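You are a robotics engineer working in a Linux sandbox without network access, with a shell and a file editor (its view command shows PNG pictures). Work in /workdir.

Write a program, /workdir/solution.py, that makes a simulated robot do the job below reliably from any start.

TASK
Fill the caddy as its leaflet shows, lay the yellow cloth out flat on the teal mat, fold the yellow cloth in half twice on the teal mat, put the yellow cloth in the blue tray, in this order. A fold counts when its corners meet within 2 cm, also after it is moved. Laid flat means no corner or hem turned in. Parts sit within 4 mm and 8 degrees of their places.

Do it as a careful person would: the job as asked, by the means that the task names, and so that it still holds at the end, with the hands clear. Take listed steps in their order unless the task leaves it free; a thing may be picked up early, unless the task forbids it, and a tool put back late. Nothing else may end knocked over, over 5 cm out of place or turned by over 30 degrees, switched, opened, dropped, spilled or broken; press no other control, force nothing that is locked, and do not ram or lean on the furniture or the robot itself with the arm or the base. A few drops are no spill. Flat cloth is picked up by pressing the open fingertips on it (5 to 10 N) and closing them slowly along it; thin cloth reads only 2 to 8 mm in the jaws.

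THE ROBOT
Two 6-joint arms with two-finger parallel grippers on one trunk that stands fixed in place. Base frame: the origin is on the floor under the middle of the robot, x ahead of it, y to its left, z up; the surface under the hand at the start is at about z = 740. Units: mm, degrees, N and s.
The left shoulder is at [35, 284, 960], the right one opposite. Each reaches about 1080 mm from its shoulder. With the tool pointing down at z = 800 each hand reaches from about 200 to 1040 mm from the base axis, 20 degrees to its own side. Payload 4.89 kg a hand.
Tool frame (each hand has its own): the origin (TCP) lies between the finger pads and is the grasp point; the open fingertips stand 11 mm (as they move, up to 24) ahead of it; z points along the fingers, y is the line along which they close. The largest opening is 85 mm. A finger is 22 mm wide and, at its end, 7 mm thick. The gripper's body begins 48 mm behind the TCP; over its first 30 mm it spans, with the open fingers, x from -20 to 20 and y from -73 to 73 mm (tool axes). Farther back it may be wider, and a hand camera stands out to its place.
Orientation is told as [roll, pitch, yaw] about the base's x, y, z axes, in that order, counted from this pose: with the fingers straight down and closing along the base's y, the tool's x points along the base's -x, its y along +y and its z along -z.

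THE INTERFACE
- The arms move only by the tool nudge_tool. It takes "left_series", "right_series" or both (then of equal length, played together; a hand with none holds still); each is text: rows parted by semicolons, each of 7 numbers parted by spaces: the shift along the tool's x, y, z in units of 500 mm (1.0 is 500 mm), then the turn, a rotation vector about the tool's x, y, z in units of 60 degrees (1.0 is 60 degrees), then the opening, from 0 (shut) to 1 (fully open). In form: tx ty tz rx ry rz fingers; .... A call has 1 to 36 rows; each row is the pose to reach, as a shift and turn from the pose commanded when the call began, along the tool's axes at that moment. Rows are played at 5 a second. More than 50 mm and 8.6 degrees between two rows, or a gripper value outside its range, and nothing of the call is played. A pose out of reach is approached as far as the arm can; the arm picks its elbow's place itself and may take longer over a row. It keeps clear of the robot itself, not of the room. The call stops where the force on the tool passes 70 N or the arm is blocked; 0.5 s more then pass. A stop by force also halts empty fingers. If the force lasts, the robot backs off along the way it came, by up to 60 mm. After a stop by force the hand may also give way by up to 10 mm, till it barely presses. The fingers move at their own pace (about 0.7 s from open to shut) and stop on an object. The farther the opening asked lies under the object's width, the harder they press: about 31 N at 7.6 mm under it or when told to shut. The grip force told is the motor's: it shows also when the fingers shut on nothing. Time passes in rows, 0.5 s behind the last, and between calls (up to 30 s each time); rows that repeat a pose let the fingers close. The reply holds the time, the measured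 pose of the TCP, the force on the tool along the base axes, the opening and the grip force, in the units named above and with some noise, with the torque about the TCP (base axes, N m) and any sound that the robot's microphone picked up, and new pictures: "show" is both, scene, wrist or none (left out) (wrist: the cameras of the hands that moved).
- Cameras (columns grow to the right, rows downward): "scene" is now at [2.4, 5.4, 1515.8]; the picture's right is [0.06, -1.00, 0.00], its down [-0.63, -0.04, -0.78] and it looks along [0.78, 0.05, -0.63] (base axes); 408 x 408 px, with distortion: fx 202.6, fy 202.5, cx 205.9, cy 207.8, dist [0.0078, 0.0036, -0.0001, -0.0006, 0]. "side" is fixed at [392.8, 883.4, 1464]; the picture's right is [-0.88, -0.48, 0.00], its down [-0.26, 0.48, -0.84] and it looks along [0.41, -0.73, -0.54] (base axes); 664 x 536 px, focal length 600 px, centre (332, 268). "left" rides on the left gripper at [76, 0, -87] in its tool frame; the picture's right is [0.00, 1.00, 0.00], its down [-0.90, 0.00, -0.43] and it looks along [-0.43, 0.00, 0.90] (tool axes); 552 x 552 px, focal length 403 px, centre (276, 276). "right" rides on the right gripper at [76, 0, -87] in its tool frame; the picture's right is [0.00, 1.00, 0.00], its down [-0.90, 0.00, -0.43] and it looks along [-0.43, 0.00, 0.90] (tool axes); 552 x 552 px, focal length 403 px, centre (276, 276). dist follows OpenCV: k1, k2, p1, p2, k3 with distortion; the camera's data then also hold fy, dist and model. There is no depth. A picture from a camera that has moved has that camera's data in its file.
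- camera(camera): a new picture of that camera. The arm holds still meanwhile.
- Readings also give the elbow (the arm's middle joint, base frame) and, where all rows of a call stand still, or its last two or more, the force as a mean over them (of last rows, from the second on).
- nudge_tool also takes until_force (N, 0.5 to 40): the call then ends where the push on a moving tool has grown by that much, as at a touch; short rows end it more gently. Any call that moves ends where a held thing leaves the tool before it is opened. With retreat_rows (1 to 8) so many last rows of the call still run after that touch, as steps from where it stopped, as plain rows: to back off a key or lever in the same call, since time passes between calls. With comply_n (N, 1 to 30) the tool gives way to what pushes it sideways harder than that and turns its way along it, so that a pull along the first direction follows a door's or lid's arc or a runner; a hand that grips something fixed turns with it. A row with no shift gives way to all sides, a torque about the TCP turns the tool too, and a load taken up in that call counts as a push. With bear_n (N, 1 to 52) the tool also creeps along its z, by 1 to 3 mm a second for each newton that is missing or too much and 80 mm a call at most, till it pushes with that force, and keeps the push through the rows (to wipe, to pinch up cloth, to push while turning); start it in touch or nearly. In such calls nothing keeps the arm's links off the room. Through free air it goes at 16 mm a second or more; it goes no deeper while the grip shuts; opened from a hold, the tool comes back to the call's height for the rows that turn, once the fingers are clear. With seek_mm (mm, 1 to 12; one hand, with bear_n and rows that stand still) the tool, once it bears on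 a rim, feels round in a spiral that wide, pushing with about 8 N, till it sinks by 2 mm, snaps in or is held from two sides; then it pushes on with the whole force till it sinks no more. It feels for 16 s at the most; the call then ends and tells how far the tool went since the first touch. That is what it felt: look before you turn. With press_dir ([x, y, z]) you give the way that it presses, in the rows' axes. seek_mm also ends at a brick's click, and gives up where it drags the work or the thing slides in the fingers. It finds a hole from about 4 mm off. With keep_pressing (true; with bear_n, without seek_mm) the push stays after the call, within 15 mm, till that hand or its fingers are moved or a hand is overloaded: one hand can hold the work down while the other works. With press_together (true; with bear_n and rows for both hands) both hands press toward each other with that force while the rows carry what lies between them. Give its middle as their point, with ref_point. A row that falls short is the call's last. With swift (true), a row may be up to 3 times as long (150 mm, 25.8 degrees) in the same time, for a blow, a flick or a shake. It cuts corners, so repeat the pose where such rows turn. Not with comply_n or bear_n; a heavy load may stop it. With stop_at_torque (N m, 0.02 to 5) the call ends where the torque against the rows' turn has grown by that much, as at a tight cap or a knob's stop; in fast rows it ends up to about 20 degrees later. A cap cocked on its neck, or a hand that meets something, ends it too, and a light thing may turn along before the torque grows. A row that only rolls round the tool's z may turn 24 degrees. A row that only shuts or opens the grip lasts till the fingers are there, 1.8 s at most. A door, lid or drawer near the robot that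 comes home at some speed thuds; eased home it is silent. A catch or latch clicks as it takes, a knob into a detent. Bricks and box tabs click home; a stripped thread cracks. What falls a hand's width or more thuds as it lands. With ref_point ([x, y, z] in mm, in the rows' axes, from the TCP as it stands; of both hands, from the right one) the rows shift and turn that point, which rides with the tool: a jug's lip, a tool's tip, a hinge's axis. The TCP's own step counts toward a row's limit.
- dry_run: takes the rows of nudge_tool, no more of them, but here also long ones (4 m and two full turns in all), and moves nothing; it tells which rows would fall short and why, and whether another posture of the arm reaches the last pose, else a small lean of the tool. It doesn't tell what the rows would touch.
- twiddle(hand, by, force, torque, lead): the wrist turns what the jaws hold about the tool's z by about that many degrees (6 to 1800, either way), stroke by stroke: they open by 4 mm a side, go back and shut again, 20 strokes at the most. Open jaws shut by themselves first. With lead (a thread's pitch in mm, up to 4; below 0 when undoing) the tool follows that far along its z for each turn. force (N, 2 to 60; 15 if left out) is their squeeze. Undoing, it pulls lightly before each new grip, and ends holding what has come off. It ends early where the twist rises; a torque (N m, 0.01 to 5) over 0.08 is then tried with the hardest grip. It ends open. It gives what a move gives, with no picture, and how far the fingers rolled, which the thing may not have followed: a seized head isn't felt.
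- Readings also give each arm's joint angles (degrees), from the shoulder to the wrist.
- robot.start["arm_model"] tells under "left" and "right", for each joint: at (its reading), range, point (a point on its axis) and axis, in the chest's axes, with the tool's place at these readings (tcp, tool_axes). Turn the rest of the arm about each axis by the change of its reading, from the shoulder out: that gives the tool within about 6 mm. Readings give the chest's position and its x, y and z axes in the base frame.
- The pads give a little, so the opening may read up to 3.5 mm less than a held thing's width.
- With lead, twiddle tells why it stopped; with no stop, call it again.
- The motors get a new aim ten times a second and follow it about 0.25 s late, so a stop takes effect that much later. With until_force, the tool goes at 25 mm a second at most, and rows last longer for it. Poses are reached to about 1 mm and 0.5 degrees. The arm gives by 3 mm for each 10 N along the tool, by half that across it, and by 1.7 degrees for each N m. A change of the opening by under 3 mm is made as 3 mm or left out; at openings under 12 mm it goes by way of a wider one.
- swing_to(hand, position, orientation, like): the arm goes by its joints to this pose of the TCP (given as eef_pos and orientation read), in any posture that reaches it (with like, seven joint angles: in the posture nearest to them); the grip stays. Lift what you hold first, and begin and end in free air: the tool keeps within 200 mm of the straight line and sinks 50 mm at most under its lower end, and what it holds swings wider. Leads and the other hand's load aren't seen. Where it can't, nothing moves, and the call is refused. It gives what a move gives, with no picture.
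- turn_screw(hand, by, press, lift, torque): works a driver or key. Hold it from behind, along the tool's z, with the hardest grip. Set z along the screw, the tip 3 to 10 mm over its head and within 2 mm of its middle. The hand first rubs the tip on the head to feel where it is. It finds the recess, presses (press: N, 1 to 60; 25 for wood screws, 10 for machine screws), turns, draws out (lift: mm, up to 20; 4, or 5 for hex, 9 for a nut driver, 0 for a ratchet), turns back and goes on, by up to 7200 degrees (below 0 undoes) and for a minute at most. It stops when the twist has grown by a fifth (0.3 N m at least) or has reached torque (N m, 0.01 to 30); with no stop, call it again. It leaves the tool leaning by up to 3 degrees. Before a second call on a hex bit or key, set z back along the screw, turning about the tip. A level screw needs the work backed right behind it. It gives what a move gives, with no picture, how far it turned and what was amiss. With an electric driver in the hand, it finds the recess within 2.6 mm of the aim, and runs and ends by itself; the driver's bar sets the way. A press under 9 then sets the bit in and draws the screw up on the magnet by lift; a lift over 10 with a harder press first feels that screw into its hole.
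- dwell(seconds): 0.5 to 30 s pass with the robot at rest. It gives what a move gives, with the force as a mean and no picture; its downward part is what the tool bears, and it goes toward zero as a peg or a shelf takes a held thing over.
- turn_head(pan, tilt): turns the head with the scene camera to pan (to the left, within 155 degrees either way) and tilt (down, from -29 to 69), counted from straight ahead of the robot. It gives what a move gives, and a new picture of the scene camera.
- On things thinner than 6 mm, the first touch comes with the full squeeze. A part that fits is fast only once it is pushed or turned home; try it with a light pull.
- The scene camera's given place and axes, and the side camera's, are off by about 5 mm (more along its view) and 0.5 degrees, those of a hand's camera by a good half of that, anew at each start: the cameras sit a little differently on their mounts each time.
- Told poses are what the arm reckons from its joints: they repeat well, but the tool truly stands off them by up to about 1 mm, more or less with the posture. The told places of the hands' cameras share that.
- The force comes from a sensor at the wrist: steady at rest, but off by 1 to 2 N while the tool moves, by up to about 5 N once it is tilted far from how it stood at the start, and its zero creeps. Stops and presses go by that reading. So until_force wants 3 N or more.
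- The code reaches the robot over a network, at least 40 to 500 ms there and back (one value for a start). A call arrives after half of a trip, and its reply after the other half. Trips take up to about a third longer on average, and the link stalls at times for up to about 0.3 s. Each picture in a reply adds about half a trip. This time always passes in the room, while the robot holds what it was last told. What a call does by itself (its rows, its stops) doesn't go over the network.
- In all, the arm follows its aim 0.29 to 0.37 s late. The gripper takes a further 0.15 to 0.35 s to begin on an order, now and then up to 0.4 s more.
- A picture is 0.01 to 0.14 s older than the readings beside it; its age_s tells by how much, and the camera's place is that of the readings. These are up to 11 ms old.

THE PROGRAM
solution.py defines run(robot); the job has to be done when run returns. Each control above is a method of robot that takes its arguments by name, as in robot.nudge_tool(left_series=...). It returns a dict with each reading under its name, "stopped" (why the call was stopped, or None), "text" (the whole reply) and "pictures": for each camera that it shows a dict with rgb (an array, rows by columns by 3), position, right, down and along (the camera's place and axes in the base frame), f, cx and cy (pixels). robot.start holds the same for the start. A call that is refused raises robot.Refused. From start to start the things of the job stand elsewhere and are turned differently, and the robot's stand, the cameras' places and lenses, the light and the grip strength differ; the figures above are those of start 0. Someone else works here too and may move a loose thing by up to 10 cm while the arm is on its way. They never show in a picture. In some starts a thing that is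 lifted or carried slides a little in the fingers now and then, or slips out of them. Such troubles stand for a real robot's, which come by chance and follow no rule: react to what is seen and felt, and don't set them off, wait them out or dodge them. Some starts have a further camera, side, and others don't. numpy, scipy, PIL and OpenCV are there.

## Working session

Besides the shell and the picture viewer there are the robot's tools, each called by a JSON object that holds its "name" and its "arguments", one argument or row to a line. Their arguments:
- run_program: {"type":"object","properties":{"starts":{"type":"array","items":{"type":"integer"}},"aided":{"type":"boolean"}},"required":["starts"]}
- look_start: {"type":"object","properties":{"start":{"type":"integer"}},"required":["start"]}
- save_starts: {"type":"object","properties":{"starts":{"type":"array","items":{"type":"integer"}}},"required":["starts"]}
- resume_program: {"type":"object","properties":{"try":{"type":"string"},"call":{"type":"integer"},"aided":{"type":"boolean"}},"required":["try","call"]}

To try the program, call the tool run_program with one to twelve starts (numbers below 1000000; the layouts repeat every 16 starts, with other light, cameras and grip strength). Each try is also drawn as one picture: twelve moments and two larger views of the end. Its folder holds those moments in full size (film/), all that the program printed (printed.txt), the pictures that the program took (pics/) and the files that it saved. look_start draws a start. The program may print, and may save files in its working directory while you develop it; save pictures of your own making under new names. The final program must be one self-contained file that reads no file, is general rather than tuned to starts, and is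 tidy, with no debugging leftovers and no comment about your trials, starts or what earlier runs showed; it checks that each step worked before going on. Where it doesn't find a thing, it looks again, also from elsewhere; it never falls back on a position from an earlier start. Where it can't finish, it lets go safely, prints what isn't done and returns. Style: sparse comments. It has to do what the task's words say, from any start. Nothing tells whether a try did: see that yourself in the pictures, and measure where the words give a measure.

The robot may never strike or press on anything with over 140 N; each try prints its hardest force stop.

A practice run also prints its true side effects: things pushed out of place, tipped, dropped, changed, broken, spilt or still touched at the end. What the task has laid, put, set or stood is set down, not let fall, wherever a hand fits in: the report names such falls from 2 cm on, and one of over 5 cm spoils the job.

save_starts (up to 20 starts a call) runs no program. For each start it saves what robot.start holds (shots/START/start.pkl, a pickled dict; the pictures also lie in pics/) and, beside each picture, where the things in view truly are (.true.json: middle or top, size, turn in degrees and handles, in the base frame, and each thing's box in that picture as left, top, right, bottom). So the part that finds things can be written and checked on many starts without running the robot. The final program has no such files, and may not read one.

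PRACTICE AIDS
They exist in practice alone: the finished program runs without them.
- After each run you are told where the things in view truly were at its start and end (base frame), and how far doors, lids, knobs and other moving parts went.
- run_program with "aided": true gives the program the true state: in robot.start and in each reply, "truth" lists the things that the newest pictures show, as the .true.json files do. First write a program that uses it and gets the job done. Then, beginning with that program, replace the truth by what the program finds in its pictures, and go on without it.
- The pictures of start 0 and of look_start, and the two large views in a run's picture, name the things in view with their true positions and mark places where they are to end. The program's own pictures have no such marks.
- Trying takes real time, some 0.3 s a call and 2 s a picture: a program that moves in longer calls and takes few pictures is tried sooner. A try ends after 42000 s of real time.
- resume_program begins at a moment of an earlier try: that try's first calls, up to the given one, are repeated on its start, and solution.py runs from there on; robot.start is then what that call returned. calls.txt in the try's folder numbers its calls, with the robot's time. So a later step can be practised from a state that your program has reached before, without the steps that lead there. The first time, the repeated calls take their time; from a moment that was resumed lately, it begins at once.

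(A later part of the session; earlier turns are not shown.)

```bash
cd /workdir && cat src/a_base.py src/b_view.py
```

```text
"""Fills the pouring caddy, then spreads the yellow cloth, folds it twice and lays it in the tray."""
import contextlib
import copy
import functools
import itertools

import cv2
import numpy as np
from scipy import ndimage
from scipy.optimize import least_squares
from scipy.spatial.transform import Rotation

UP = np.array([0.0, 0.0, 1.0])
TOOL_DOWN = np.diag([-1.0, 1.0, -1.0])
HANDS = ("left", "right")


class Trouble(Exception):
    """A step that cannot be finished."""


class Setback(Exception):
    """A step on the cloth that went wrong and can be begun again."""


# ---------------------------------------------------------------- geometry

def norm(v):
    return float(np.linalg.norm(v))


def unit(v):
    return np.asarray(v, float) / max(norm(v), 1e-9)


def wrap(angle, period=360.0):
    return (angle + period / 2) % period - period / 2


def heading(v):
    return float(np.degrees(np.arctan2(v[1], v[0])))


def toward(angle):
    return np.array([np.cos(np.radians(angle)), np.sin(np.radians(angle))])


def left_of(v):
    return np.array([-v[1], v[0]])


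def at(xy, z):
    return np.array([xy[0], xy[1], z], float)


def turn(axis, angle):
    return Rotation.from_rotvec(unit(axis) * np.radians(angle)).as_matrix()


def spin(angle):
    c, s = toward(angle)
    return np.array([[c, -s, 0.0], [s, c, 0.0], [0.0, 0.0, 1.0]])


def pose_of(position, yaw=0.0, lean=0.0, bank=0.0):
    """A tool pose. A positive lean points the fingers along yaw, away from the hand's camera."""
    return np.array([*position, yaw, lean, bank], float)


def axes_of(pose):
    return Rotation.from_euler("xyz", [pose[5], -pose[4], pose[3]], degrees=True).as_matrix() @ TOOL_DOWN


def pose_with(position, axes):
    bank, pitch, yaw = Rotation.from_matrix(axes @ TOOL_DOWN).as_euler("xyz", degrees=True)
    return pose_of(position, yaw, -pitch, bank)


def shifted(pose, shift):
    return np.r_[pose[:3] + np.asarray(shift, float), pose[3:]]


def backed(pose, by):
    return shifted(pose, -by * axes_of(pose)[:, 2])


def at_height(pose, z):
    return np.r_[pose[:2], z, pose[3:]]


def stand(xy, z, yaw=0.0):
    """Where a thing is: the middle of its foot, its yaw, and its tilt about the base's x and y."""
    return np.array([xy[0], xy[1], z, yaw, 0.0, 0.0], float)


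def tilt_of(where):
    return Rotation.from_rotvec([where[4], where[5], 0.0], degrees=True).as_matrix()


def placed(points, where):
    return np.asarray(points, float) @ (tilt_of(where) @ spin(where[3])).T + where[:3]


def own_axes(points, where):
    return (np.asarray(points, float)[..., :2] - where[:2]) @ spin(where[3])[:2, :2]


def circle(radius, z, n=36, centre=(0.0, 0.0)):
    a = np.arange(n) * 2 * np.pi / n
    return np.c_[centre[0] + radius * np.cos(a), centre[1] + radius * np.sin(a), np.full(n, float(z))]


def oblong(length, width, z, n=48, power=4.0, centre=(0.0, 0.0)):
    a = (np.arange(n) + 0.5) * 2 * np.pi / n
    c, s = np.cos(a) * length ** 0.7, np.sin(a) * width ** 0.7
    k = (np.abs(2 * c / length) ** power + np.abs(2 * s / width) ** power) ** (-1 / power)
    return np.c_[centre[0] + c * k, centre[1] + s * k, np.full(n, float(z))]


def rectangle(length, width, z, n=1, margin=0.0):
    corners = np.array([[1, 1], [-1, 1], [-1, -1], [1, -1], [1, 1]]) * [length / 2, width / 2]
    shares = np.linspace(margin, 1 - margin, n, endpoint=margin > 0)[:, None]
    xy = np.vstack([a + shares * (b - a) for a, b in zip(corners, corners[1:])])
    return np.c_[xy, np.full(len(xy), float(z))]


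def disc(inner, outer, z):
    return np.vstack([circle(r, z, int(2 * r) + 4) for r in np.linspace(inner, outer, int((outer - inner) / 3) + 2)])


def sheet_of(length, width, z, n=14):
    x, y = np.meshgrid(np.linspace(-0.5, 0.5, n) * length, np.linspace(-0.5, 0.5, n) * width)
    return np.c_[x.ravel(), y.ravel(), np.full(n * n, float(z))]


# ---------------------------------------------------------------- the gripper's shape

WIDE = 85.0
CAMERA = np.array([76.0, 0.0, -87.0])
CAMERA_TILT = 25.5
CAMERA_AXES = turn([0, 1, 0], -CAMERA_TILT) @ spin(90.0)


def tip_ahead(gap):
    """How far the fingertips stand ahead of the TCP."""
    return 24.4 - 57 * (1 - np.sqrt(1 - ((gap / 2 - 5) / 58.5) ** 2))


def gripper_blocks(gap):
    """Corner points, in tool axes, of the convex pieces of the fingers and the body."""
    tip, face = tip_ahead(gap), gap / 2
    pad = [(11, face, tip), (11, face + 7, tip), (11, face, tip - 38), (11, face + 14, tip - 38)]
    link = [(14, face - 1, tip - 39), (14, face + 16, tip - 30), (19, face + 27, tip - 56),
            (19, 0.45 * face + 54, -80), (19, 5, -90)]
    body = [(20, -2, -50), (20, 30, -50), (34, -2, -84), (20, 36, -84)]
    return [np.array([(x * sx, y * sy, z) for x, y, z in piece for sx in (-1, 1)], float)
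            for piece in (pad, link, body) for sy in (-1, 1)]


# ---------------------------------------------------------------- pictures

HUES = {"teal": (178, 18, 0.35), "blue": (215, 16, 0.4), "purple": (296, 22, 0.4),
        "pink": (344, 18, 0.22), "wood": (31, 13, 0.38)}


def ramp(value, low, high):
    return np.clip((value - low) / (high - low), 0.0, 1.0)


def white_gains(picture):
    """Gains that turn the table top a neutral light grey."""
    pixels = np.asarray(picture["rgb"], float).reshape(-1, 3)
    plain = pixels[(np.ptp(pixels, axis=1) < 0.2 * pixels.max(1)) & (pixels.max(1) > 125)]
    return 200.0 / np.median(plain, 0) if len(plain) > 500 else np.ones(3)


class View:
    """A picture with its camera. mount corrects the told place: a turn in degrees, then a shift."""

    def __init__(self, picture, gains=(1, 1, 1), mount=None, gap=None):
        self.rgb = np.asarray(picture["rgb"], np.float32) * np.asarray(gains, np.float32)
        u, _, v = np.linalg.svd(np.column_stack([picture[k] for k in ("right", "down", "along")]))
        self.told_axes, self.told_place = u @ v, np.array(picture["position"], float)
        self.focal = np.array([picture["f"], picture.get("fy", picture["f"])])
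        self.centre = np.array([picture["cx"], picture["cy"]]) - 0.5
        self.remount(np.zeros(6) if mount is None else mount)
        self.smooth = cv2.GaussianBlur(self.rgb, (0, 0), 0.8)
        self.clear = np.ones(self.rgb.shape[:2], np.float32)
        self.maps = {}
        if gap is not None:
            for block in gripper_blocks(gap):
                pixels = self.project((block - CAMERA) @ CAMERA_AXES @ self.told_axes.T + self.told_place)
                cv2.fillConvexPoly(self.clear, cv2.convexHull(pixels.astype(np.int32)), 0)
            self.clear = cv2.erode(self.clear, np.ones((25, 25) if mount is None else (9, 9)))

    def remount(self, mount):
        self.place = self.told_place + self.told_axes @ mount[3:]
        self.axes = self.told_axes @ Rotation.from_rotvec(mount[:3], degrees=True).as_matrix()

    def project(self, points):
        local = (np.asarray(points, float) - self.place) @ self.axes
        return local[..., :2] / np.maximum(local[..., 2:], 1.0) * self.focal + self.centre

    def sample(self, image, pixels):
        grid = np.clip(np.asarray(pixels, np.float32), -1e4, 1e4)
        if grid.ndim == 2:
            return self.sample(image, grid[None])[0]
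        return cv2.remap(image, grid, None, cv2.INTER_LINEAR)

    def colour(self, name):
        """How much each pixel is of this colour, from 0 to 1."""
        if not self.maps:
            hue, saturation, value = cv2.split(cv2.cvtColor(self.smooth / 255, cv2.COLOR_RGB2HSV))
            for key, (middle, width, least) in HUES.items():
                self.maps[key] = (ramp(np.abs(wrap(hue - middle)), width + 4, width - 4)
                                  * ramp(saturation, least - 0.06, least + 0.06) * ramp(value, 0.1, 0.18))
            red, green, blue = cv2.split(self.smooth)
            self.maps["yellow"] = (ramp((np.minimum(red, green) - blue) / (red + green + blue + 30), 0.07, 0.13)
                                   * ramp(green / (red + 1), 0.66, 0.72))
            plain = ramp(saturation, 0.26, 0.18)
            self.maps["white"] = plain * ramp(value, 0.52, 0.64)
            self.maps["pale"] = ramp(saturation, 0.34, 0.22) * ramp(value, 0.2, 0.3)
            self.maps["grey"] = plain * ramp(value, 0.6, 0.5)
            self.maps["shade"] = self.maps["pale"] * ramp(value, 0.72, 0.55)
            self.maps["black"] = ramp(value, 0.36, 0.27) * ramp(saturation, 0.6, 0.4)
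            slope = np.hypot(*np.gradient(cv2.GaussianBlur(self.smooth[..., :2].mean(2), (0, 0), 0.8)))
            self.maps["edge"] = ramp(cv2.dilate(slope, np.ones((3, 3))), 1.5, 6.0)
        return self.maps[name]

    def shows(self, name, points):
        """The mean of a colour over those of the points that are in sight, and their share."""
        pixels = self.project(points)
        seen = self.sample(self.clear, pixels) > 0.9
        return float(self.sample(self.colour(name), pixels)[seen].mean()) if seen.any() else 0.0, seen.mean()


# ---------------------------------------------------------------- fitting known shapes

X, Y, Z, YAW, TILT_X, TILT_Y = np.eye(6)


def outline(points, change, foot=None):
    """An edge, anticlockwise from above, with the colour change to its outer side and the foot of its wall."""
    along = np.roll(points, -1, 0) - np.roll(points, 1, 0)
    along /= np.linalg.norm(along, axis=1, keepdims=True)
    return np.hstack([points, points if foot is None else foot, along, np.tile(unit(change), (len(points), 1))])


def facing(edge, angle, within):
    """The stretch of an edge that lies toward this angle from the thing's middle."""
    return edge[np.abs(wrap(np.degrees(np.arctan2(edge[:, 1], edge[:, 0])) - angle)) <= within]


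class Shape:
    """A thing's looks: patches (colour, weight, points at one height) to find it by, outlines to measure it by."""

    def __init__(self, patches, outlines, period=None, cell=2.0):
        self.patches, self.cell = patches, cell
        self.top, self.foot, self.along, self.change = np.hsplit(np.vstack(outlines), 4)
        self.yaws = np.arange(0.0, period, 5.0) if period else [0.0]
        self.free = [X, Y, YAW] if period else [X, Y]

    def candidates(self, views, centre, span, allowed=None, count=3):
        """The places where the patches match best, each with a score of up to 1."""
        cell = self.cell
        margin = int(max(np.linalg.norm(p[:, :2], axis=1).max() for _, _, p in self.patches) / cell) + 2
        steps = np.arange(-int(span / cell) - margin, int(span / cell) + margin + 1) * cell
        ground = np.stack(np.meshgrid(centre[0] + steps, centre[1] + steps), -1)
        layers = []
        for name, weight, points in self.patches:
            places = np.dstack([ground, np.full(ground.shape[:2], centre[2] + points[0, 2])])
            pixels = [view.project(places) for view in views]
            total = sum(v.sample(v.colour(name) * v.clear, p) for v, p in zip(views, pixels))
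            seen = sum(v.sample(v.clear, p) for v, p in zip(views, pixels))
            layers.append((weight * (total + 0.003) / (seen + 0.01)).astype(np.float32))
        ground = ground[margin:-margin, margin:-margin]
        best, best_yaw = np.full(ground.shape[:2], -9.0), np.zeros(ground.shape[:2])
        for yaw in self.yaws:
            score = 0.0
            for layer, (_, _, points) in zip(layers, self.patches):
                kernel = np.zeros((2 * margin + 1,) * 2, np.float32)
                spots = np.rint((points @ spin(yaw).T)[:, :2] / cell).astype(int) + margin
                np.add.at(kernel, (spots[:, 1], spots[:, 0]), 1 / len(spots))
                score = score + cv2.matchTemplate(layer, kernel, cv2.TM_CCORR)
            best_yaw[score > best] = yaw
            best = np.maximum(best, score)
        if allowed is not None:
            best[~allowed(ground)] = -9.0
        for _ in range(count):
            k = np.unravel_index(np.argmax(best), best.shape)
            yield stand(ground[k], centre[2], best_yaw[k]), best[k] / sum(w for _, w, _ in self.patches if w > 0)
            best[np.linalg.norm(ground - ground[k], axis=2) < 6 * cell] = -9.0

    def measure(self, view, where, reach):
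        """Finds each outline point's edge in the picture, at most reach pixels from where it is expected."""
        top = view.project(placed(self.top, where))
        along = view.project(placed(self.top + self.along, where)) - top
        normals = along[:, ::-1] * [-1, 1] / np.maximum(np.linalg.norm(along, axis=1, keepdims=True), 1e-6)
        wall_seen = ((view.project(placed(self.foot, where)) - top) * normals).sum(1) > 0
        points = np.where(wall_seen[:, None], self.foot, self.top)
        pixels = view.project(placed(points, where))
        steps = np.arange(-reach - 1, reach + 1.1, 0.5)
        lines = pixels[:, None] + steps[:, None] * normals[:, None]
        colours = view.sample(view.smooth, lines)
        rise = colours[:, 2:] - colours[:, :-2]
        slope = np.where(self.change.any(1)[:, None], np.einsum("nkc,nc->nk", rise, self.change),
                         np.linalg.norm(rise, axis=2))
        peaks = (slope[:, 1:-1] >= slope[:, :-2]) & (slope[:, 1:-1] > slope[:, 2:])
        k = np.argmax(slope[:, 1:-1] * peaks * (1 - 0.5 * (steps[2:-2] / reach) ** 2), 1) + 1
        n = np.arange(len(k))
        before, peak, after = slope[n, k - 1], slope[n, k], slope[n, k + 1]
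        offset = steps[k + 1] + 0.25 * np.clip((before - after) / np.minimum(before - 2 * peak + after, -1e-6), -1, 1)
        seen = view.sample(view.clear, lines).min(1) > 0.9
        weights = seen * peaks[n, k - 1] * ramp(peak, 3.0, 25.0)
        return points, pixels + offset[:, None] * normals, normals, weights, seen, offset

    @staticmethod
    def errors(view, where, measured):
        points, spots, normals, weights = measured[:4]
        return ((view.project(placed(points, where)) - spots) * normals).sum(1) * np.sqrt(weights)

    def support(self, view, where):
        """The share of the outline in sight that lies on a clear edge, and the share that is in sight."""
        weights, seen, offset = self.measure(view, where, 3)[3:]
        return float(((np.abs(offset) < 1.5) & (weights > 0.1)).sum() / max(seen.sum(), 1)), float(seen.mean())

    def fit(self, views, where, free=None, reaches=(9, 5, 3, 2), firm=0.03):
        """Moves the shape along the free directions onto its edges; firm holds it to where it was."""
        free = np.array(self.free if free is None else free)
        step = np.zeros(len(free))
        for reach in reaches:
            measured = [self.measure(view, where + step @ free, reach) for view in views]

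            def errors(x):
                e = np.concatenate([self.errors(v, where + x @ free, m) for v, m in zip(views, measured)]) * 4 / reach
                return np.r_[np.sign(e) * np.sqrt(np.log1p(e * e)) * reach / 4, firm * x]

            step = least_squares(errors, step, ftol=1e-4).x
        return where + step @ free

    def calibrate(self, views, where, height_doubt):
        """How a hand's camera sits on its mount, from several views of this thing; also where the thing is."""
        doubt = np.array([0.4, 0.4, 0.4, 3.0, 3.0, 3.0, height_doubt])
        measured = [self.measure(v, self.fit([v], where, [X, Y, Z, YAW], (14, 9, 5, 3)), 3) for v in views]

        def errors(x):
            for view in views:
                view.remount(x[:6])
            own = [self.errors(view, stand(x[6:8], x[8], x[9]), m) for view, m in zip(views, measured)]
            return np.concatenate(own + [2.0 * np.r_[x[:6], x[8] - where[2]] / doubt])

        x = least_squares(errors, np.r_[np.zeros(6), where[:4]], loss="soft_l1", f_scale=1.5).x
        errors(x)
        return x[:6], stand(x[6:8], x[8], x[9])


# ---------------------------------------------------------------- the things of the job

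DARKER, LIGHTER, ANY = (-1, -1, -1), (1, 1, 1), (0, 0, 0)
MAT_SIDE, MAT_HEIGHT, TRAY_SIDE, TRAY_FLOOR, TRAY_RIM, CADDY_FLOOR = 380.0, 2.0, 220.0, 4.0, 22.0, 12.0
SIDES = {"pink": -1, "white": 1}
RINGS = {"pot": (86.0, -47.0, 20.5, 24.9, 21.0), "cup": (78.0, 42.0, 23.3, 27.7, 24.0), "rod": (24.0, 50.0, 4.9, 9.3, 44.0)}
MOULD_SEAT = (0.0, -47.0)
# length, radius at the foot, radius at the top
ROUND = {"pot": (41.0, 20.0, 21.0), "cup": (62.0, 22.0, 27.8), "rod": (110.0, 4.5, 4.5)}


def ring_points(colour):
    return np.vstack([circle((inner + outer) / 2, 22, 30, (SIDES[colour] * x, y))
                      for x, y, inner, outer, _ in (RINGS["pot"], RINGS["cup"])])


def well(x, size=1.0):
    a = np.arange(30) * 2 * np.pi / 30
    return np.c_[x + size * 13 * np.cos(a) * (1 + 0.19 * np.sin(a)), size * (16 * np.sin(a) - 0.5), np.full(30, 16.0)]


def pot_shape(colour):
    return Shape([(colour, 1.0, disc(0, 13, 41)), ("black", 1.0, disc(17, 19, 41)), ("black", -1.0, disc(0, 13, 41))],
                 [outline(circle(15.1, 41, 48), DARKER)])


def cup_shape(colour):
    inside = [("pink", 2.0, disc(0, 25, 62)), ("pink", -0.5, disc(32, 35, 62))] if colour == "pink" else [
        ("pale", 1.0, disc(0, 25, 62)), ("shade", 0.5, disc(0, 22, 62)), ("black", -1.0, disc(10, 25, 62)),
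        ("shade", -0.3, disc(32, 35, 62))]
    return Shape(inside + [("edge", 1.0, circle(27, 62, 60)), ("edge", -0.4, circle(20, 62, 40))],
                 [outline(circle(27.8, 62, 64), ANY, circle(22.0, 0.5, 64)),
                  outline(circle(26.2, 62, 64), LIGHTER)])


class Lying(Shape):
    """A round part on its side, with its top toward +x. Its outline depends on where it is seen from."""

    def __init__(self, kind, colour):
        self.sizes = length, foot, top = ROUND[kind]
        self.tone = ANY if kind == "pot" else (-1, 1, 0) if colour == "pink" else DARKER
        edges, body = self.edges(0.0), sheet_of(length - 8, 1.4 * foot, top)
        rim = np.c_[edges[:, :2], np.full(len(edges), top)]
        patches = [("edge", 1.0, rim), ("teal", -1.0, body)]
        if kind == "pot":
            patches += [("black", 1.0, body[body[:, 0] > 11]), ("black", -1.0, body[body[:, 0] < 6])]
        else:
            patches += [(colour, 1.0, body), ("edge", -0.5, body if kind == "cup" else rim * (1, 3, 1))]
        super().__init__(patches, [edges], period=180 if kind == "rod" else 360)

    def edges(self, eye):
        length, foot, top = self.sizes

        def skin(share, angle):
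            share, a = np.broadcast_arrays(share, np.radians(eye + angle))
            radius = foot + share * (top - foot)
            return np.c_[(share - 0.5) * length, (radius - 0.5) * np.sin(a), radius + (radius - 0.5) * np.cos(a)]

        along, around = np.linspace(0, 1, 20), np.linspace(-55, 55, 13)
        sides = ((skin(along, -90), None), (skin(1, around), skin(1, 180 - around)),
                 (skin(1 - along, 90), None), (skin(0, -around), skin(0, 180 + around)))
        return np.vstack([outline(near, self.tone, far)[1:-1] for near, far in sides])

    def measure(self, view, where, reach):
        _, aside, above = (view.place - where[:3]) @ tilt_of(where) @ spin(where[3])
        self.top, self.foot, self.along, self.change = np.hsplit(self.edges(heading([above - self.sizes[2], aside])), 4)
        return super().measure(view, where, reach)


MAT = Shape([("teal", 1.0, sheet_of(360, 360, 0)), ("teal", 1.0, rectangle(366, 366, 0, 30)),
             ("teal", -1.0, rectangle(396, 396, 0, 30))],
            [outline(rectangle(MAT_SIDE, MAT_SIDE, MAT_HEIGHT, 40, 0.02), (1, 0.3, 0.3))], period=90, cell=5.0)
TRAY = Shape([("blue", 1.0, sheet_of(200, 200, TRAY_RIM)), ("blue", 1.0, rectangle(208, 208, TRAY_RIM, 20)),
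              ("blue", -1.0, rectangle(244, 244, TRAY_RIM, 20))],
             [outline(rectangle(TRAY_SIDE, TRAY_SIDE, TRAY_RIM - 1, 20, 0.1), (1, 0.3, -0.8),
                      rectangle(TRAY_SIDE - 2, TRAY_SIDE - 2, 1, 20, 0.1))], period=90, cell=4.0)
CADDY = Shape([("grey", 1.0, rectangle(218, 158, CADDY_FLOOR, 20)), ("grey", 1.0, sheet_of(200, 20, CADDY_FLOOR)),
               ("grey", -1.0, rectangle(250, 190, CADDY_FLOOR, 20)), ("pink", 1.0, ring_points("pink")),
               ("white", 0.5, ring_points("white")), ("purple", 1.0, oblong(109, 53, 14, centre=MOULD_SEAT))],
              [outline(circle(r, z, 36 if r > 10 else 16, (side * x, y)), change) for side in (-1, 1)
               for x, y, inner, outer, z in RINGS.values() for r, change in ((inner, LIGHTER), (outer, DARKER))],
              period=360, cell=2.5)
BLOCK = Shape([("wood", 1.0, sheet_of(92, 42, 35)), ("wood", -0.7, rectangle(116, 66, 35, 14))],
              [outline(rectangle(100, 50, 35, 20, 0.06), (0, 0.5, 1), rectangle(100, 50, 0, 20, 0.06))], period=180)
MOULD = Shape([("purple", 1.0, sheet_of(90, 36, 16)), ("purple", -0.7, oblong(116, 61, 16))],
              [outline(oblong(100.5, 45.2, 16, 72), (-1, 1, -0.2), oblong(102, 47, 1, 72))], period=180)
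WELLS = [Shape([], [outline(well(x, size), (1, 0, 1)) for x in (-31, 0, 31)]) for size in (1.0, 1.05, 1.1)]


def by_wells(view, where):
    """How well the mould's shell-shaped wells fit the picture about here, and where and which way round they put it."""
    found = []
    for shape, way, along in itertools.product(WELLS, (0, 180), (0, -5, 5)):
        start = where + way * YAW + np.r_[along * toward(where[3]), 0, 0, 0, 0]
        fitted = shape.fit([view], start, [X, Y, YAW], (5, 3, 2), firm=0.3)
        weights, seen, offset = shape.measure(view, fitted, 3)[3:]
        astray = offset * norm(view.place - where[:3]) / view.focal[0]
        found.append(((weights * np.exp(-(astray / 0.6) ** 2)).sum() / max(seen.sum(), 1), fitted))
    return max(found, key=lambda pair: pair[0])


def held_shape(kind, gap):
    """A part as the hand's camera sees it from the part's -x side."""
    if kind == "mould":
        rim = outline(oblong(101.7, 45.2, 15, 240), ANY, oblong(103.4, 47, 0, 240))
        edges = [outline(well(x) - 0.5 * UP, (1, 0, 1)) for x in (-31, 0, 31)] + [facing(rim, a, 12) for a in (0, 180)]
    elif kind == "pot":
        edges = [outline(circle(15.1, 41, 40), DARKER), facing(outline(circle(21, 29.5, 60), LIGHTER), 180, 60),
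                 facing(outline(circle(20, 0, 90), DARKER), 180, 50)]
    elif kind == "cup":
        squeezed = np.array([1.0, 1 - 0.015 * max(55 - gap, 0), 1.0])
        edges = [facing(outline(circle(26.3, 62, 90) * squeezed, LIGHTER), 180, 36),
                 facing(outline(circle(21.7, 0, 120) * squeezed, DARKER), 180, 44)]
    else:
        side = np.outer(np.arange(0, 30, 3), UP)
        edges = [facing(outline(circle(4.3, 0, 48), DARKER), 180, 50),
                 outline(side[::-1] + (0, 4.5, 0), DARKER)[1:-1], outline(side - (0, 4.5, 0), DARKER)[1:-1]]
    return Shape([], edges)


def ring_shape(kind):
    """The side of a ring that a part above it leaves in sight."""
    _, _, inner, outer, top = RINGS[kind]
    within, top = (180 if kind == "rod" else 70), top - CADDY_FLOOR
    return Shape([], [facing(outline(circle(inner, top, 72), LIGHTER), 180, within),
                      facing(outline(circle(outer, top, 72), DARKER), 180, within)])
```

```bash
cd /workdir && cat src/c_rig.py src/d_bench.py
```

```text
# ---------------------------------------------------------------- arms

SHORT = "the arm falls short"


class Arm:
    """Closed-form reach of one arm, from the model that the robot gives."""

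    def __init__(self, start, hand):
        model = start["arm_model"][hand]
        p = np.array(model["point"], float)
        across = np.array(model["axis"][1], float)
        self.base = p[0] + start["chest position"]
        self.length = sum(norm(v - across * (v @ across)) for v in (p[3] - p[1], p[4] - p[3]))
        self.offset = float((p[5] - p[0]) @ across)
        self.wrist = abs(float((p[6] - p[5]) @ model["axis"][5]))
        self.tool = abs(float((model["tcp"] - p[5]) @ model["axis"][6]))

    def bearing(self, position):
        w = np.asarray(position[:2]) - self.base[:2]
        return heading(w) - np.degrees(np.arcsin(np.clip(self.offset / max(norm(w), 1.0), -1, 1)))

    def solve(self, pose):
        """The arm's spare length, and the wrist's roll, at this pose."""
        axes = axes_of(pose)
        centre = pose[:3] - self.tool * axes[:, 2]
        out = at(toward(self.bearing(centre)), 0.0)
        across = np.cross(UP, out)
        link = unit(np.cross(axes[:, 2], across))
        joint = centre - self.base - self.wrist * link
        roll = np.degrees(np.arctan2(np.cross(link, axes[:, 0]) @ axes[:, 2], -link @ axes[:, 0]))
        return self.length - np.hypot(joint @ out, joint[2]), roll

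    def reaches(self, *poses, spare=6.0):
        return all(left >= spare and abs(roll) <= 166 for left, roll in map(self.solve, poses))

    def drawn_in(self, pose, by):
        return shifted(pose, at(-by * unit(pose[:2] - self.base[:2]), 0))

    def within(self, pose, spare):
        """The pose, drawn toward the shoulder till the arm has this much length to spare."""
        while self.solve(pose)[0] < spare and norm(pose[:2] - self.base[:2]) > 400:
            pose = self.drawn_in(pose, max(1.0, spare - self.solve(pose)[0]))
        return pose

    def unwound(self, pose):
        """The same pose, its yaw counted so that going straight to it stays in the wrist's range."""
        bearing = self.bearing(pose[:3] - self.tool * axes_of(pose)[:, 2])
        roll = self.solve(pose)[1]
        return np.r_[pose[:3], bearing + roll + wrap(pose[3] - bearing - roll), pose[4:]]


class Rig:
    """Moves the hands through poses given in the base frame."""

    def __init__(self, robot):
        self.robot = robot
        self.reply = robot.start
        self.arms = {hand: Arm(robot.start, hand) for hand in HANDS}
        self.gaps = {hand: min(WIDE, self.gap(hand)) for hand in HANDS}
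        self.mounts = {}
        self.gains = {name: white_gains(picture) for name, picture in robot.start["pictures"].items()}

    def pose(self, hand):
        roll, pitch, yaw = self.reply[hand + "_orientation"]
        return self.arms[hand].unwound(pose_of(self.reply[hand + "_eef_pos"], yaw, -pitch, roll))

    def gap(self, hand):
        return float(self.reply[hand + "_finger_gap"])

    def force(self, hand):
        return np.array(self.reply[hand + "_wrist_force"], float)

    def play(self, rows, **options):
        """Plays rows of (pose, gap) for one hand or both; returns why the robot stopped, if it did."""
        total, done = len(next(iter(rows.values()))), 0
        while done < total:
            origin = {hand: self.pose(hand) for hand in rows}
            count = min(36, total - done)
            while count > 1 and any(norm(r[done + count - 1][0][3:] - origin[h][3:]) > 165 for h, r in rows.items()):
                count -= 1
            series = {}
            for hand, own in rows.items():
                axes = axes_of(origin[hand])
                lines = []
                for pose, gap in own[done:done + count]:
                    shift = axes.T @ (pose[:3] - origin[hand][:3]) / 500
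                    rotation = Rotation.from_matrix(axes.T @ axes_of(pose)).as_rotvec(degrees=True) / 60
                    lines.append(" ".join(f"{v:.5f}" for v in (*shift, *rotation, np.clip(gap / WIDE, 0, 1))))
                    self.gaps[hand] = gap
                series[hand + "_series"] = ";".join(lines)
            try:
                self.reply = self.robot.nudge_tool(**series, **options)
            except self.robot.Refused as refusal:
                return str(refusal)
            done += count
            if self.reply["stopped"]:
                return self.reply["stopped"]
            if "bear_n" not in options and any(norm(self.pose(h)[:3] - r[done - 1][0][:3]) > 14 for h, r in rows.items()):
                return SHORT
        return None

    def move(self, paths, step=36.0, gaps=None, settle=1, **options):
        """Moves through the poses of each hand's path, leg by leg, the hands keeping time."""
        here = {hand: self.pose(hand) for hand in paths}
        rows = {hand: [] for hand in paths}
        gaps = {**self.gaps, **(gaps or {})}
        for leg in zip(*paths.values()):
            goal = {hand: self.arms[hand].unwound(pose) for hand, pose in zip(paths, leg)}
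            n = int(max(max(norm(goal[h][:3] - here[h][:3]) / step,
                            np.abs(goal[h][3:] - here[h][3:]).sum() / 7.5) for h in paths)) + 1
            for hand in paths:
                between = [self.arms[hand].within(p, 4) for p in np.linspace(here[hand], goal[hand], n + 1)[1:-1]]
                rows[hand] += [(p, gaps[hand]) for p in between + [goal[hand]]]
            here = goal
        return self.play({hand: r + r[-1:] * settle for hand, r in rows.items()}, **options)

    def go(self, hand, *poses, gap=None, **options):
        return self.move({hand: poses}, gaps=None if gap is None else {hand: gap}, **options)

    def grip(self, gaps, rows=3, **options):
        """Takes the fingers evenly to these openings while the hands stand still."""
        return self.play({hand: [(self.pose(hand), g) for g in np.r_[np.linspace(self.gaps[hand], gap, rows + 1)[1:], gap]]
                          for hand, gap in gaps.items()}, **options)

    def view(self, camera, picture=None):
        picture = picture or self.robot.camera(camera=camera)["pictures"][camera]
        gains = self.gains[camera] if camera in self.gains else white_gains(picture)
        return View(picture, gains, self.mounts.get(camera), self.gap(camera) if camera in HANDS else None)


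# ---------------------------------------------------------------- the work bench

@functools.lru_cache(maxsize=None)
def hand_balls(gap):
    """Balls (x, y, z, radius) in tool axes that cover the hand and its camera."""
    points = np.vstack([(a + b) / 2 for block in gripper_blocks(gap)[:4]
                        for a, b in itertools.combinations_with_replacement(block, 2)])
    points = np.unique(np.rint(points), axis=0)
    return np.vstack([np.c_[points, np.zeros(len(points))], [0, 0, -95, 45], [0, 0, -160, 48],
                      [*(CAMERA + [5, 0, -15]), 32], [45, 0, -115, 22], [-50, 0, -125, 30]])


def eye_pose(target, distance, yaw, lean, above=6.0):
    """The tool pose whose camera sees the target at this distance, some degrees above the picture's middle."""
    axes = axes_of(pose_of((0, 0, 0), yaw, lean))
    along = axes @ turn([0, 1, 0], above - CAMERA_TILT) @ UP
    return pose_of(target - distance * along - axes @ CAMERA, yaw, lean)


class Bench:
    """What is known of the table, and how to get about over it."""

    def __init__(self, robot):
        self.rig = Rig(robot)
        self.table = 740.0
        self.mat = self.caddy = self.block = self.tray = self.edge = None
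        self.parts = [Part("mould", "purple")] + [Part(kind, colour) for kind in RINGS for colour in ("white", "pink")]
        self.holds = {}

    def on_mat(self, x, y, z=0.0):
        return placed([x, y, z], self.mat)

    def ground(self, xy):
        if self.caddy is not None and (np.abs(own_axes(xy, self.caddy)) < (115, 85)).all():
            return self.table + CADDY_FLOOR
        return self.table + MAT_HEIGHT * (np.abs(own_axes(xy, self.mat)).max() < MAT_SIDE / 2 + 12)

    def columns(self, skip=None):
        """What stands in the way, as upright cylinders (x, y, top, radius)."""
        found = [part.body() for part in self.parts if part.where is not None and part is not skip]
        if self.caddy is not None:
            rings = np.array([(side * x, y, z, r) for x, y, _, r, z in RINGS.values() for side in (-1, 1)])
            found.append(np.c_[placed(rings[:, :3], self.caddy), rings[:, 3]])
            found.append(np.c_[placed(sheet_of(170, 110, CADDY_FLOOR + 4, 4), self.caddy), np.full(16, 38)])
        if self.block is not None:
            found.append(np.c_[placed([(x, 0, 35) for x in (-28, 0, 28)], self.block), np.full(3, 32)])
        if self.tray is not None:
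            found.append(np.c_[placed(rectangle(212, 212, TRAY_RIM, 14), self.tray), np.full(56, 8)])
        return np.vstack(found + [[0, 0, 0, 0]])

    def clearance(self, poses, gap, skip=None, load=None):
        """The least room, at each pose, between the hand with its load and what stands on the table."""
        balls = hand_balls(round(gap))
        if load is not None:
            balls = np.vstack([balls, np.c_[load, np.zeros(len(load))]])
        columns, room = self.columns(skip), []
        for pose in poses:
            points = balls[:, :3] @ axes_of(pose).T + pose[:3]
            near = columns[(np.linalg.norm(columns[:, :2] - pose[:2], axis=1) < 260) | (columns[:, 3] == 0)]
            beside = np.linalg.norm(points[:, None, :2] - near[:, :2], axis=2) - near[:, 3]
            free = np.maximum(beside, points[:, None, 2] - near[:, 2]).min(1)
            if self.mat is not None:
                # The leaflet leans back behind the mat.
                ahead, aside = (own_axes(points, self.mat) - (MAT_SIDE / 2 + 45, -110)).T
                free = np.minimum(free, np.maximum(0.9 * (0.45 * (points[:, 2] - self.table) - ahead), -aside))
            free = np.minimum(free, np.where(balls[:, 3] > 0, points[:, 2] - self.table, np.inf))
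            room.append((free - balls[:, 3]).min())
        return np.array(room)

    def route(self, hand, goal, gap, skip=None, load=None):
        """The lowest of a few simple ways to the goal that stays in reach and clear of things."""
        arm = self.rig.arms[hand]
        start, goal = self.rig.pose(hand), arm.unwound(goal)
        need = min(14.0, self.clearance([start, goal], gap, skip, load).min() - 2)
        spare = min(4.0, arm.solve(start)[0] - 1)
        across = at(unit(spin(90)[:2, :2] @ (goal - start)[:2]), 0)
        lowest = min(start[2], goal[2])
        heights = [0.0, *np.arange(lowest + 20, max(lowest + 200, self.table + 300), 20)]
        detours = ((0, 0), (60, 0), (0, 70), (0, -70), (130, 0), (220, 0))
        for room, z, (inward, aside) in itertools.product((need, need - 10), heights, detours):
            ends = [at_height(p, max(p[2], z)) for p in (start, goal)]
            ends = [p if arm.reaches(p, spare=spare) else arm.within(p, 8) for p in ends]
            vias = [shifted(arm.drawn_in(ends[0] + share * (ends[1] - ends[0]), inward), aside * across)
                    for share in (0.25, 0.75) if inward or aside]
            path = [start, ends[0], *vias, ends[1], goal]
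            path = [b for a, b in zip(path, path[1:]) if norm(b - a) > 1e-6] or [goal]
            steps = [p for a, b in zip([start] + path, path) for p in np.linspace(a, b, int(norm(b - a) / 12) + 2)]
            if arm.reaches(*steps, spare=spare) and all(self.clearance([p], gap, skip, load)[0] >= room for p in steps):
                return path
        raise Trouble(f"no free way for the {hand} hand")

    def travel(self, hand, goal, gap=None, **options):
        """Takes a hand to the goal. One that holds a part keeps its grip."""
        hold = self.holds.get(hand)
        gap = self.rig.gaps[hand] if gap is None or hold else gap
        path = self.route(hand, goal, max(gap, self.rig.gap(hand)), hold and hold.part, hold and hold.load())
        return self.rig.go(hand, *path, gap=gap, **options)

    def park(self, hand):
        """Takes a hand out of the other's way and out of the pictures."""
        arm = self.rig.arms[hand]
        side = np.sign(arm.base[1])
        y = side * np.clip(side * self.mat[1] + 420, 380, 620)
        goal = pose_of((540, y, self.table + 280), arm.bearing((540, y)))
        if norm(self.rig.pose(hand)[:3] - goal[:3]) > 30:
            self.travel(hand, goal, WIDE)

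    def look(self, hand, xy, distance=330.0, roll=0.0, lean=0.0):
        """A picture of a place on the table, from as nearly this side and distance as the arm allows."""
        arm = self.rig.arms[hand]
        target, yaw = at(xy, self.table + 15), arm.bearing(xy) + roll
        tilts = [lean + more * np.sign(np.cos(np.radians(roll))) for more in (0, 7, 14, 21)]
        poses = [eye_pose(target, distance, yaw, tilt) for tilt in tilts]
        poses = [at_height(pose, max(pose[2], self.table + 150 + 90 * (hand in self.holds))) for pose in poses]
        pose = next((p for p in poses if arm.reaches(p, spare=15)), poses[-1])
        self.travel(hand, arm.within(pose, 15), WIDE, settle=2)
        return self.rig.view(hand)

    def spot(self, shape, view, xy, span, least, supported=0.55, allowed=None, z=None):
        """Where the picture shows this shape within span of xy, or None."""
        best = (0.0, None)
        for where, score in shape.candidates([view], at(xy, self.table if z is None else z), span, allowed):
            if score >= least:
                where = shape.fit([view], where, reaches=(12, 7, 4, 2))
                support, seen = shape.support(view, where)
                if support > supported and seen > 0.45 and score * support * seen > best[0]:
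                    best = (score * support * seen, where)
        return best[1]

    def search(self, name, finder, first, hands=HANDS):
        """Looks here and there over the table till the finder has its thing."""
        places = [(x, y) for y in (0, 220, 420, -220, -420, 620) for x in (-90, 90)]
        places = [self.on_mat(x, y)[:2] for x, y in places]
        for k, xy in enumerate([first, first] + sorted(places, key=lambda p: norm(p - first))):
            hand = max(hands, key=lambda h: 250 * (h == "left") - norm(xy - self.rig.arms[h].base[:2]))
            self.park(other(hand))
            found = finder(self.look(hand, xy, 340, roll=(0, 70, -40)[min(k, 2)]), xy)
            if found is not None:
                return found
        raise Trouble(f"the {name} is nowhere to be seen")

    def find_mat(self):
        rig = self.rig
        views = [rig.view(name, picture) for name, picture in rig.robot.start["pictures"].items() if name != "side"]
        for pan in (0, 30, -30, None):
            where, score = next(MAT.candidates(views, np.array([800.0, 0.0, self.table]), 600))
            if score > 0.5:
                self.mat = stand(where, self.table, wrap(where[3], 90))
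                return
            if pan is not None:
                views = [rig.view("scene", rig.robot.turn_head(pan=pan, tilt=42)["pictures"]["scene"])]
        raise Trouble("the teal mat is nowhere to be seen")

    def find_caddy(self, hands=HANDS):
        first = self.on_mat(50, 380)[:2] if self.caddy is None else self.caddy[:2]
        self.caddy = self.search("caddy", lambda view, xy: self.spot(CADDY, view, xy, 200, 0.5, 0.4), first, hands)

    def find_tray(self):
        first = self.on_mat(-90, -335)[:2] if self.tray is None else self.tray[:2]
        self.tray = self.search("blue tray", lambda view, xy: self.spot(TRAY, view, xy, 200, 0.6), first, ["right"])

    def find_edge(self, views):
        """How far the table's near edge lies from the mat's middle."""
        steps = -MAT_SIDE / 2 - np.arange(6.0, 200.0)
        grid = np.stack(np.meshgrid(steps, np.arange(-180.0, 180.0, 6.0), [0.0]), -1)[:, :, 0]
        found = []
        for view in views:
            pixels = view.project(placed(grid, self.mat))
            pale, seen = view.sample(view.colour("white"), pixels) > 0.5, view.sample(view.clear, pixels) > 0.9
            for row, shown in zip(pale, seen):
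                k = np.argmin(row)
                from_above = own_axes(view.place, self.mat)[0] > steps[k] + 5
                if k > 5 and from_above and shown[:k + 8].all() and not row[k:k + 8].any():
                    found.append(steps[k] + 0.5)
        return float(np.median(found)) if len(found) >= 10 else None

    def survey(self):
        """Finds the fixtures and measures how the hands' cameras sit."""
        rig = self.rig
        self.find_mat()
        for _ in range(3):
            self.find_caddy()
            views = [self.look("left", self.caddy[:2], *how)
                     for how in ((225, 0, 0), (250, -75, -10), (270, -150, -20), (260, 110, -15))]
            mount, caddy = CADDY.calibrate(views, self.caddy, 1.0)
            if min(CADDY.support(view, caddy)[0] for view in views) > 0.8:
                break
        else:
            raise Trouble("the pictures of the caddy do not agree")
        rig.mounts["left"], self.caddy, self.table = mount, caddy, caddy[2]
        self.park("left")
        self.mat[2] = self.table
        views = [self.look("right", self.on_mat(x, y)[:2], *how)
                 for x, y, *how in ((-20, -20, 400, 0, 0), (-110, -110, 230, -100, -15),
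                                    (-20, -40, 380, 150, -20), (-100, -110, 240, 60, -15))]
        self.mat = MAT.fit(views[:1], self.mat, reaches=(30, 14, 7, 3))
        rig.mounts["right"], mat = MAT.calibrate(views, self.mat, 0.1)
        self.mat = stand(mat, self.table, mat[3])
        self.edge = self.find_edge(views)
        if self.edge is None:
            first = self.on_mat(-MAT_SIDE / 2, 0)[:2]
            self.edge = self.search("table's edge", lambda view, _: self.find_edge([view]), first)
        self.find_tray()
        return views


def other(hand):
    return HANDS[1 - HANDS.index(hand)]
```

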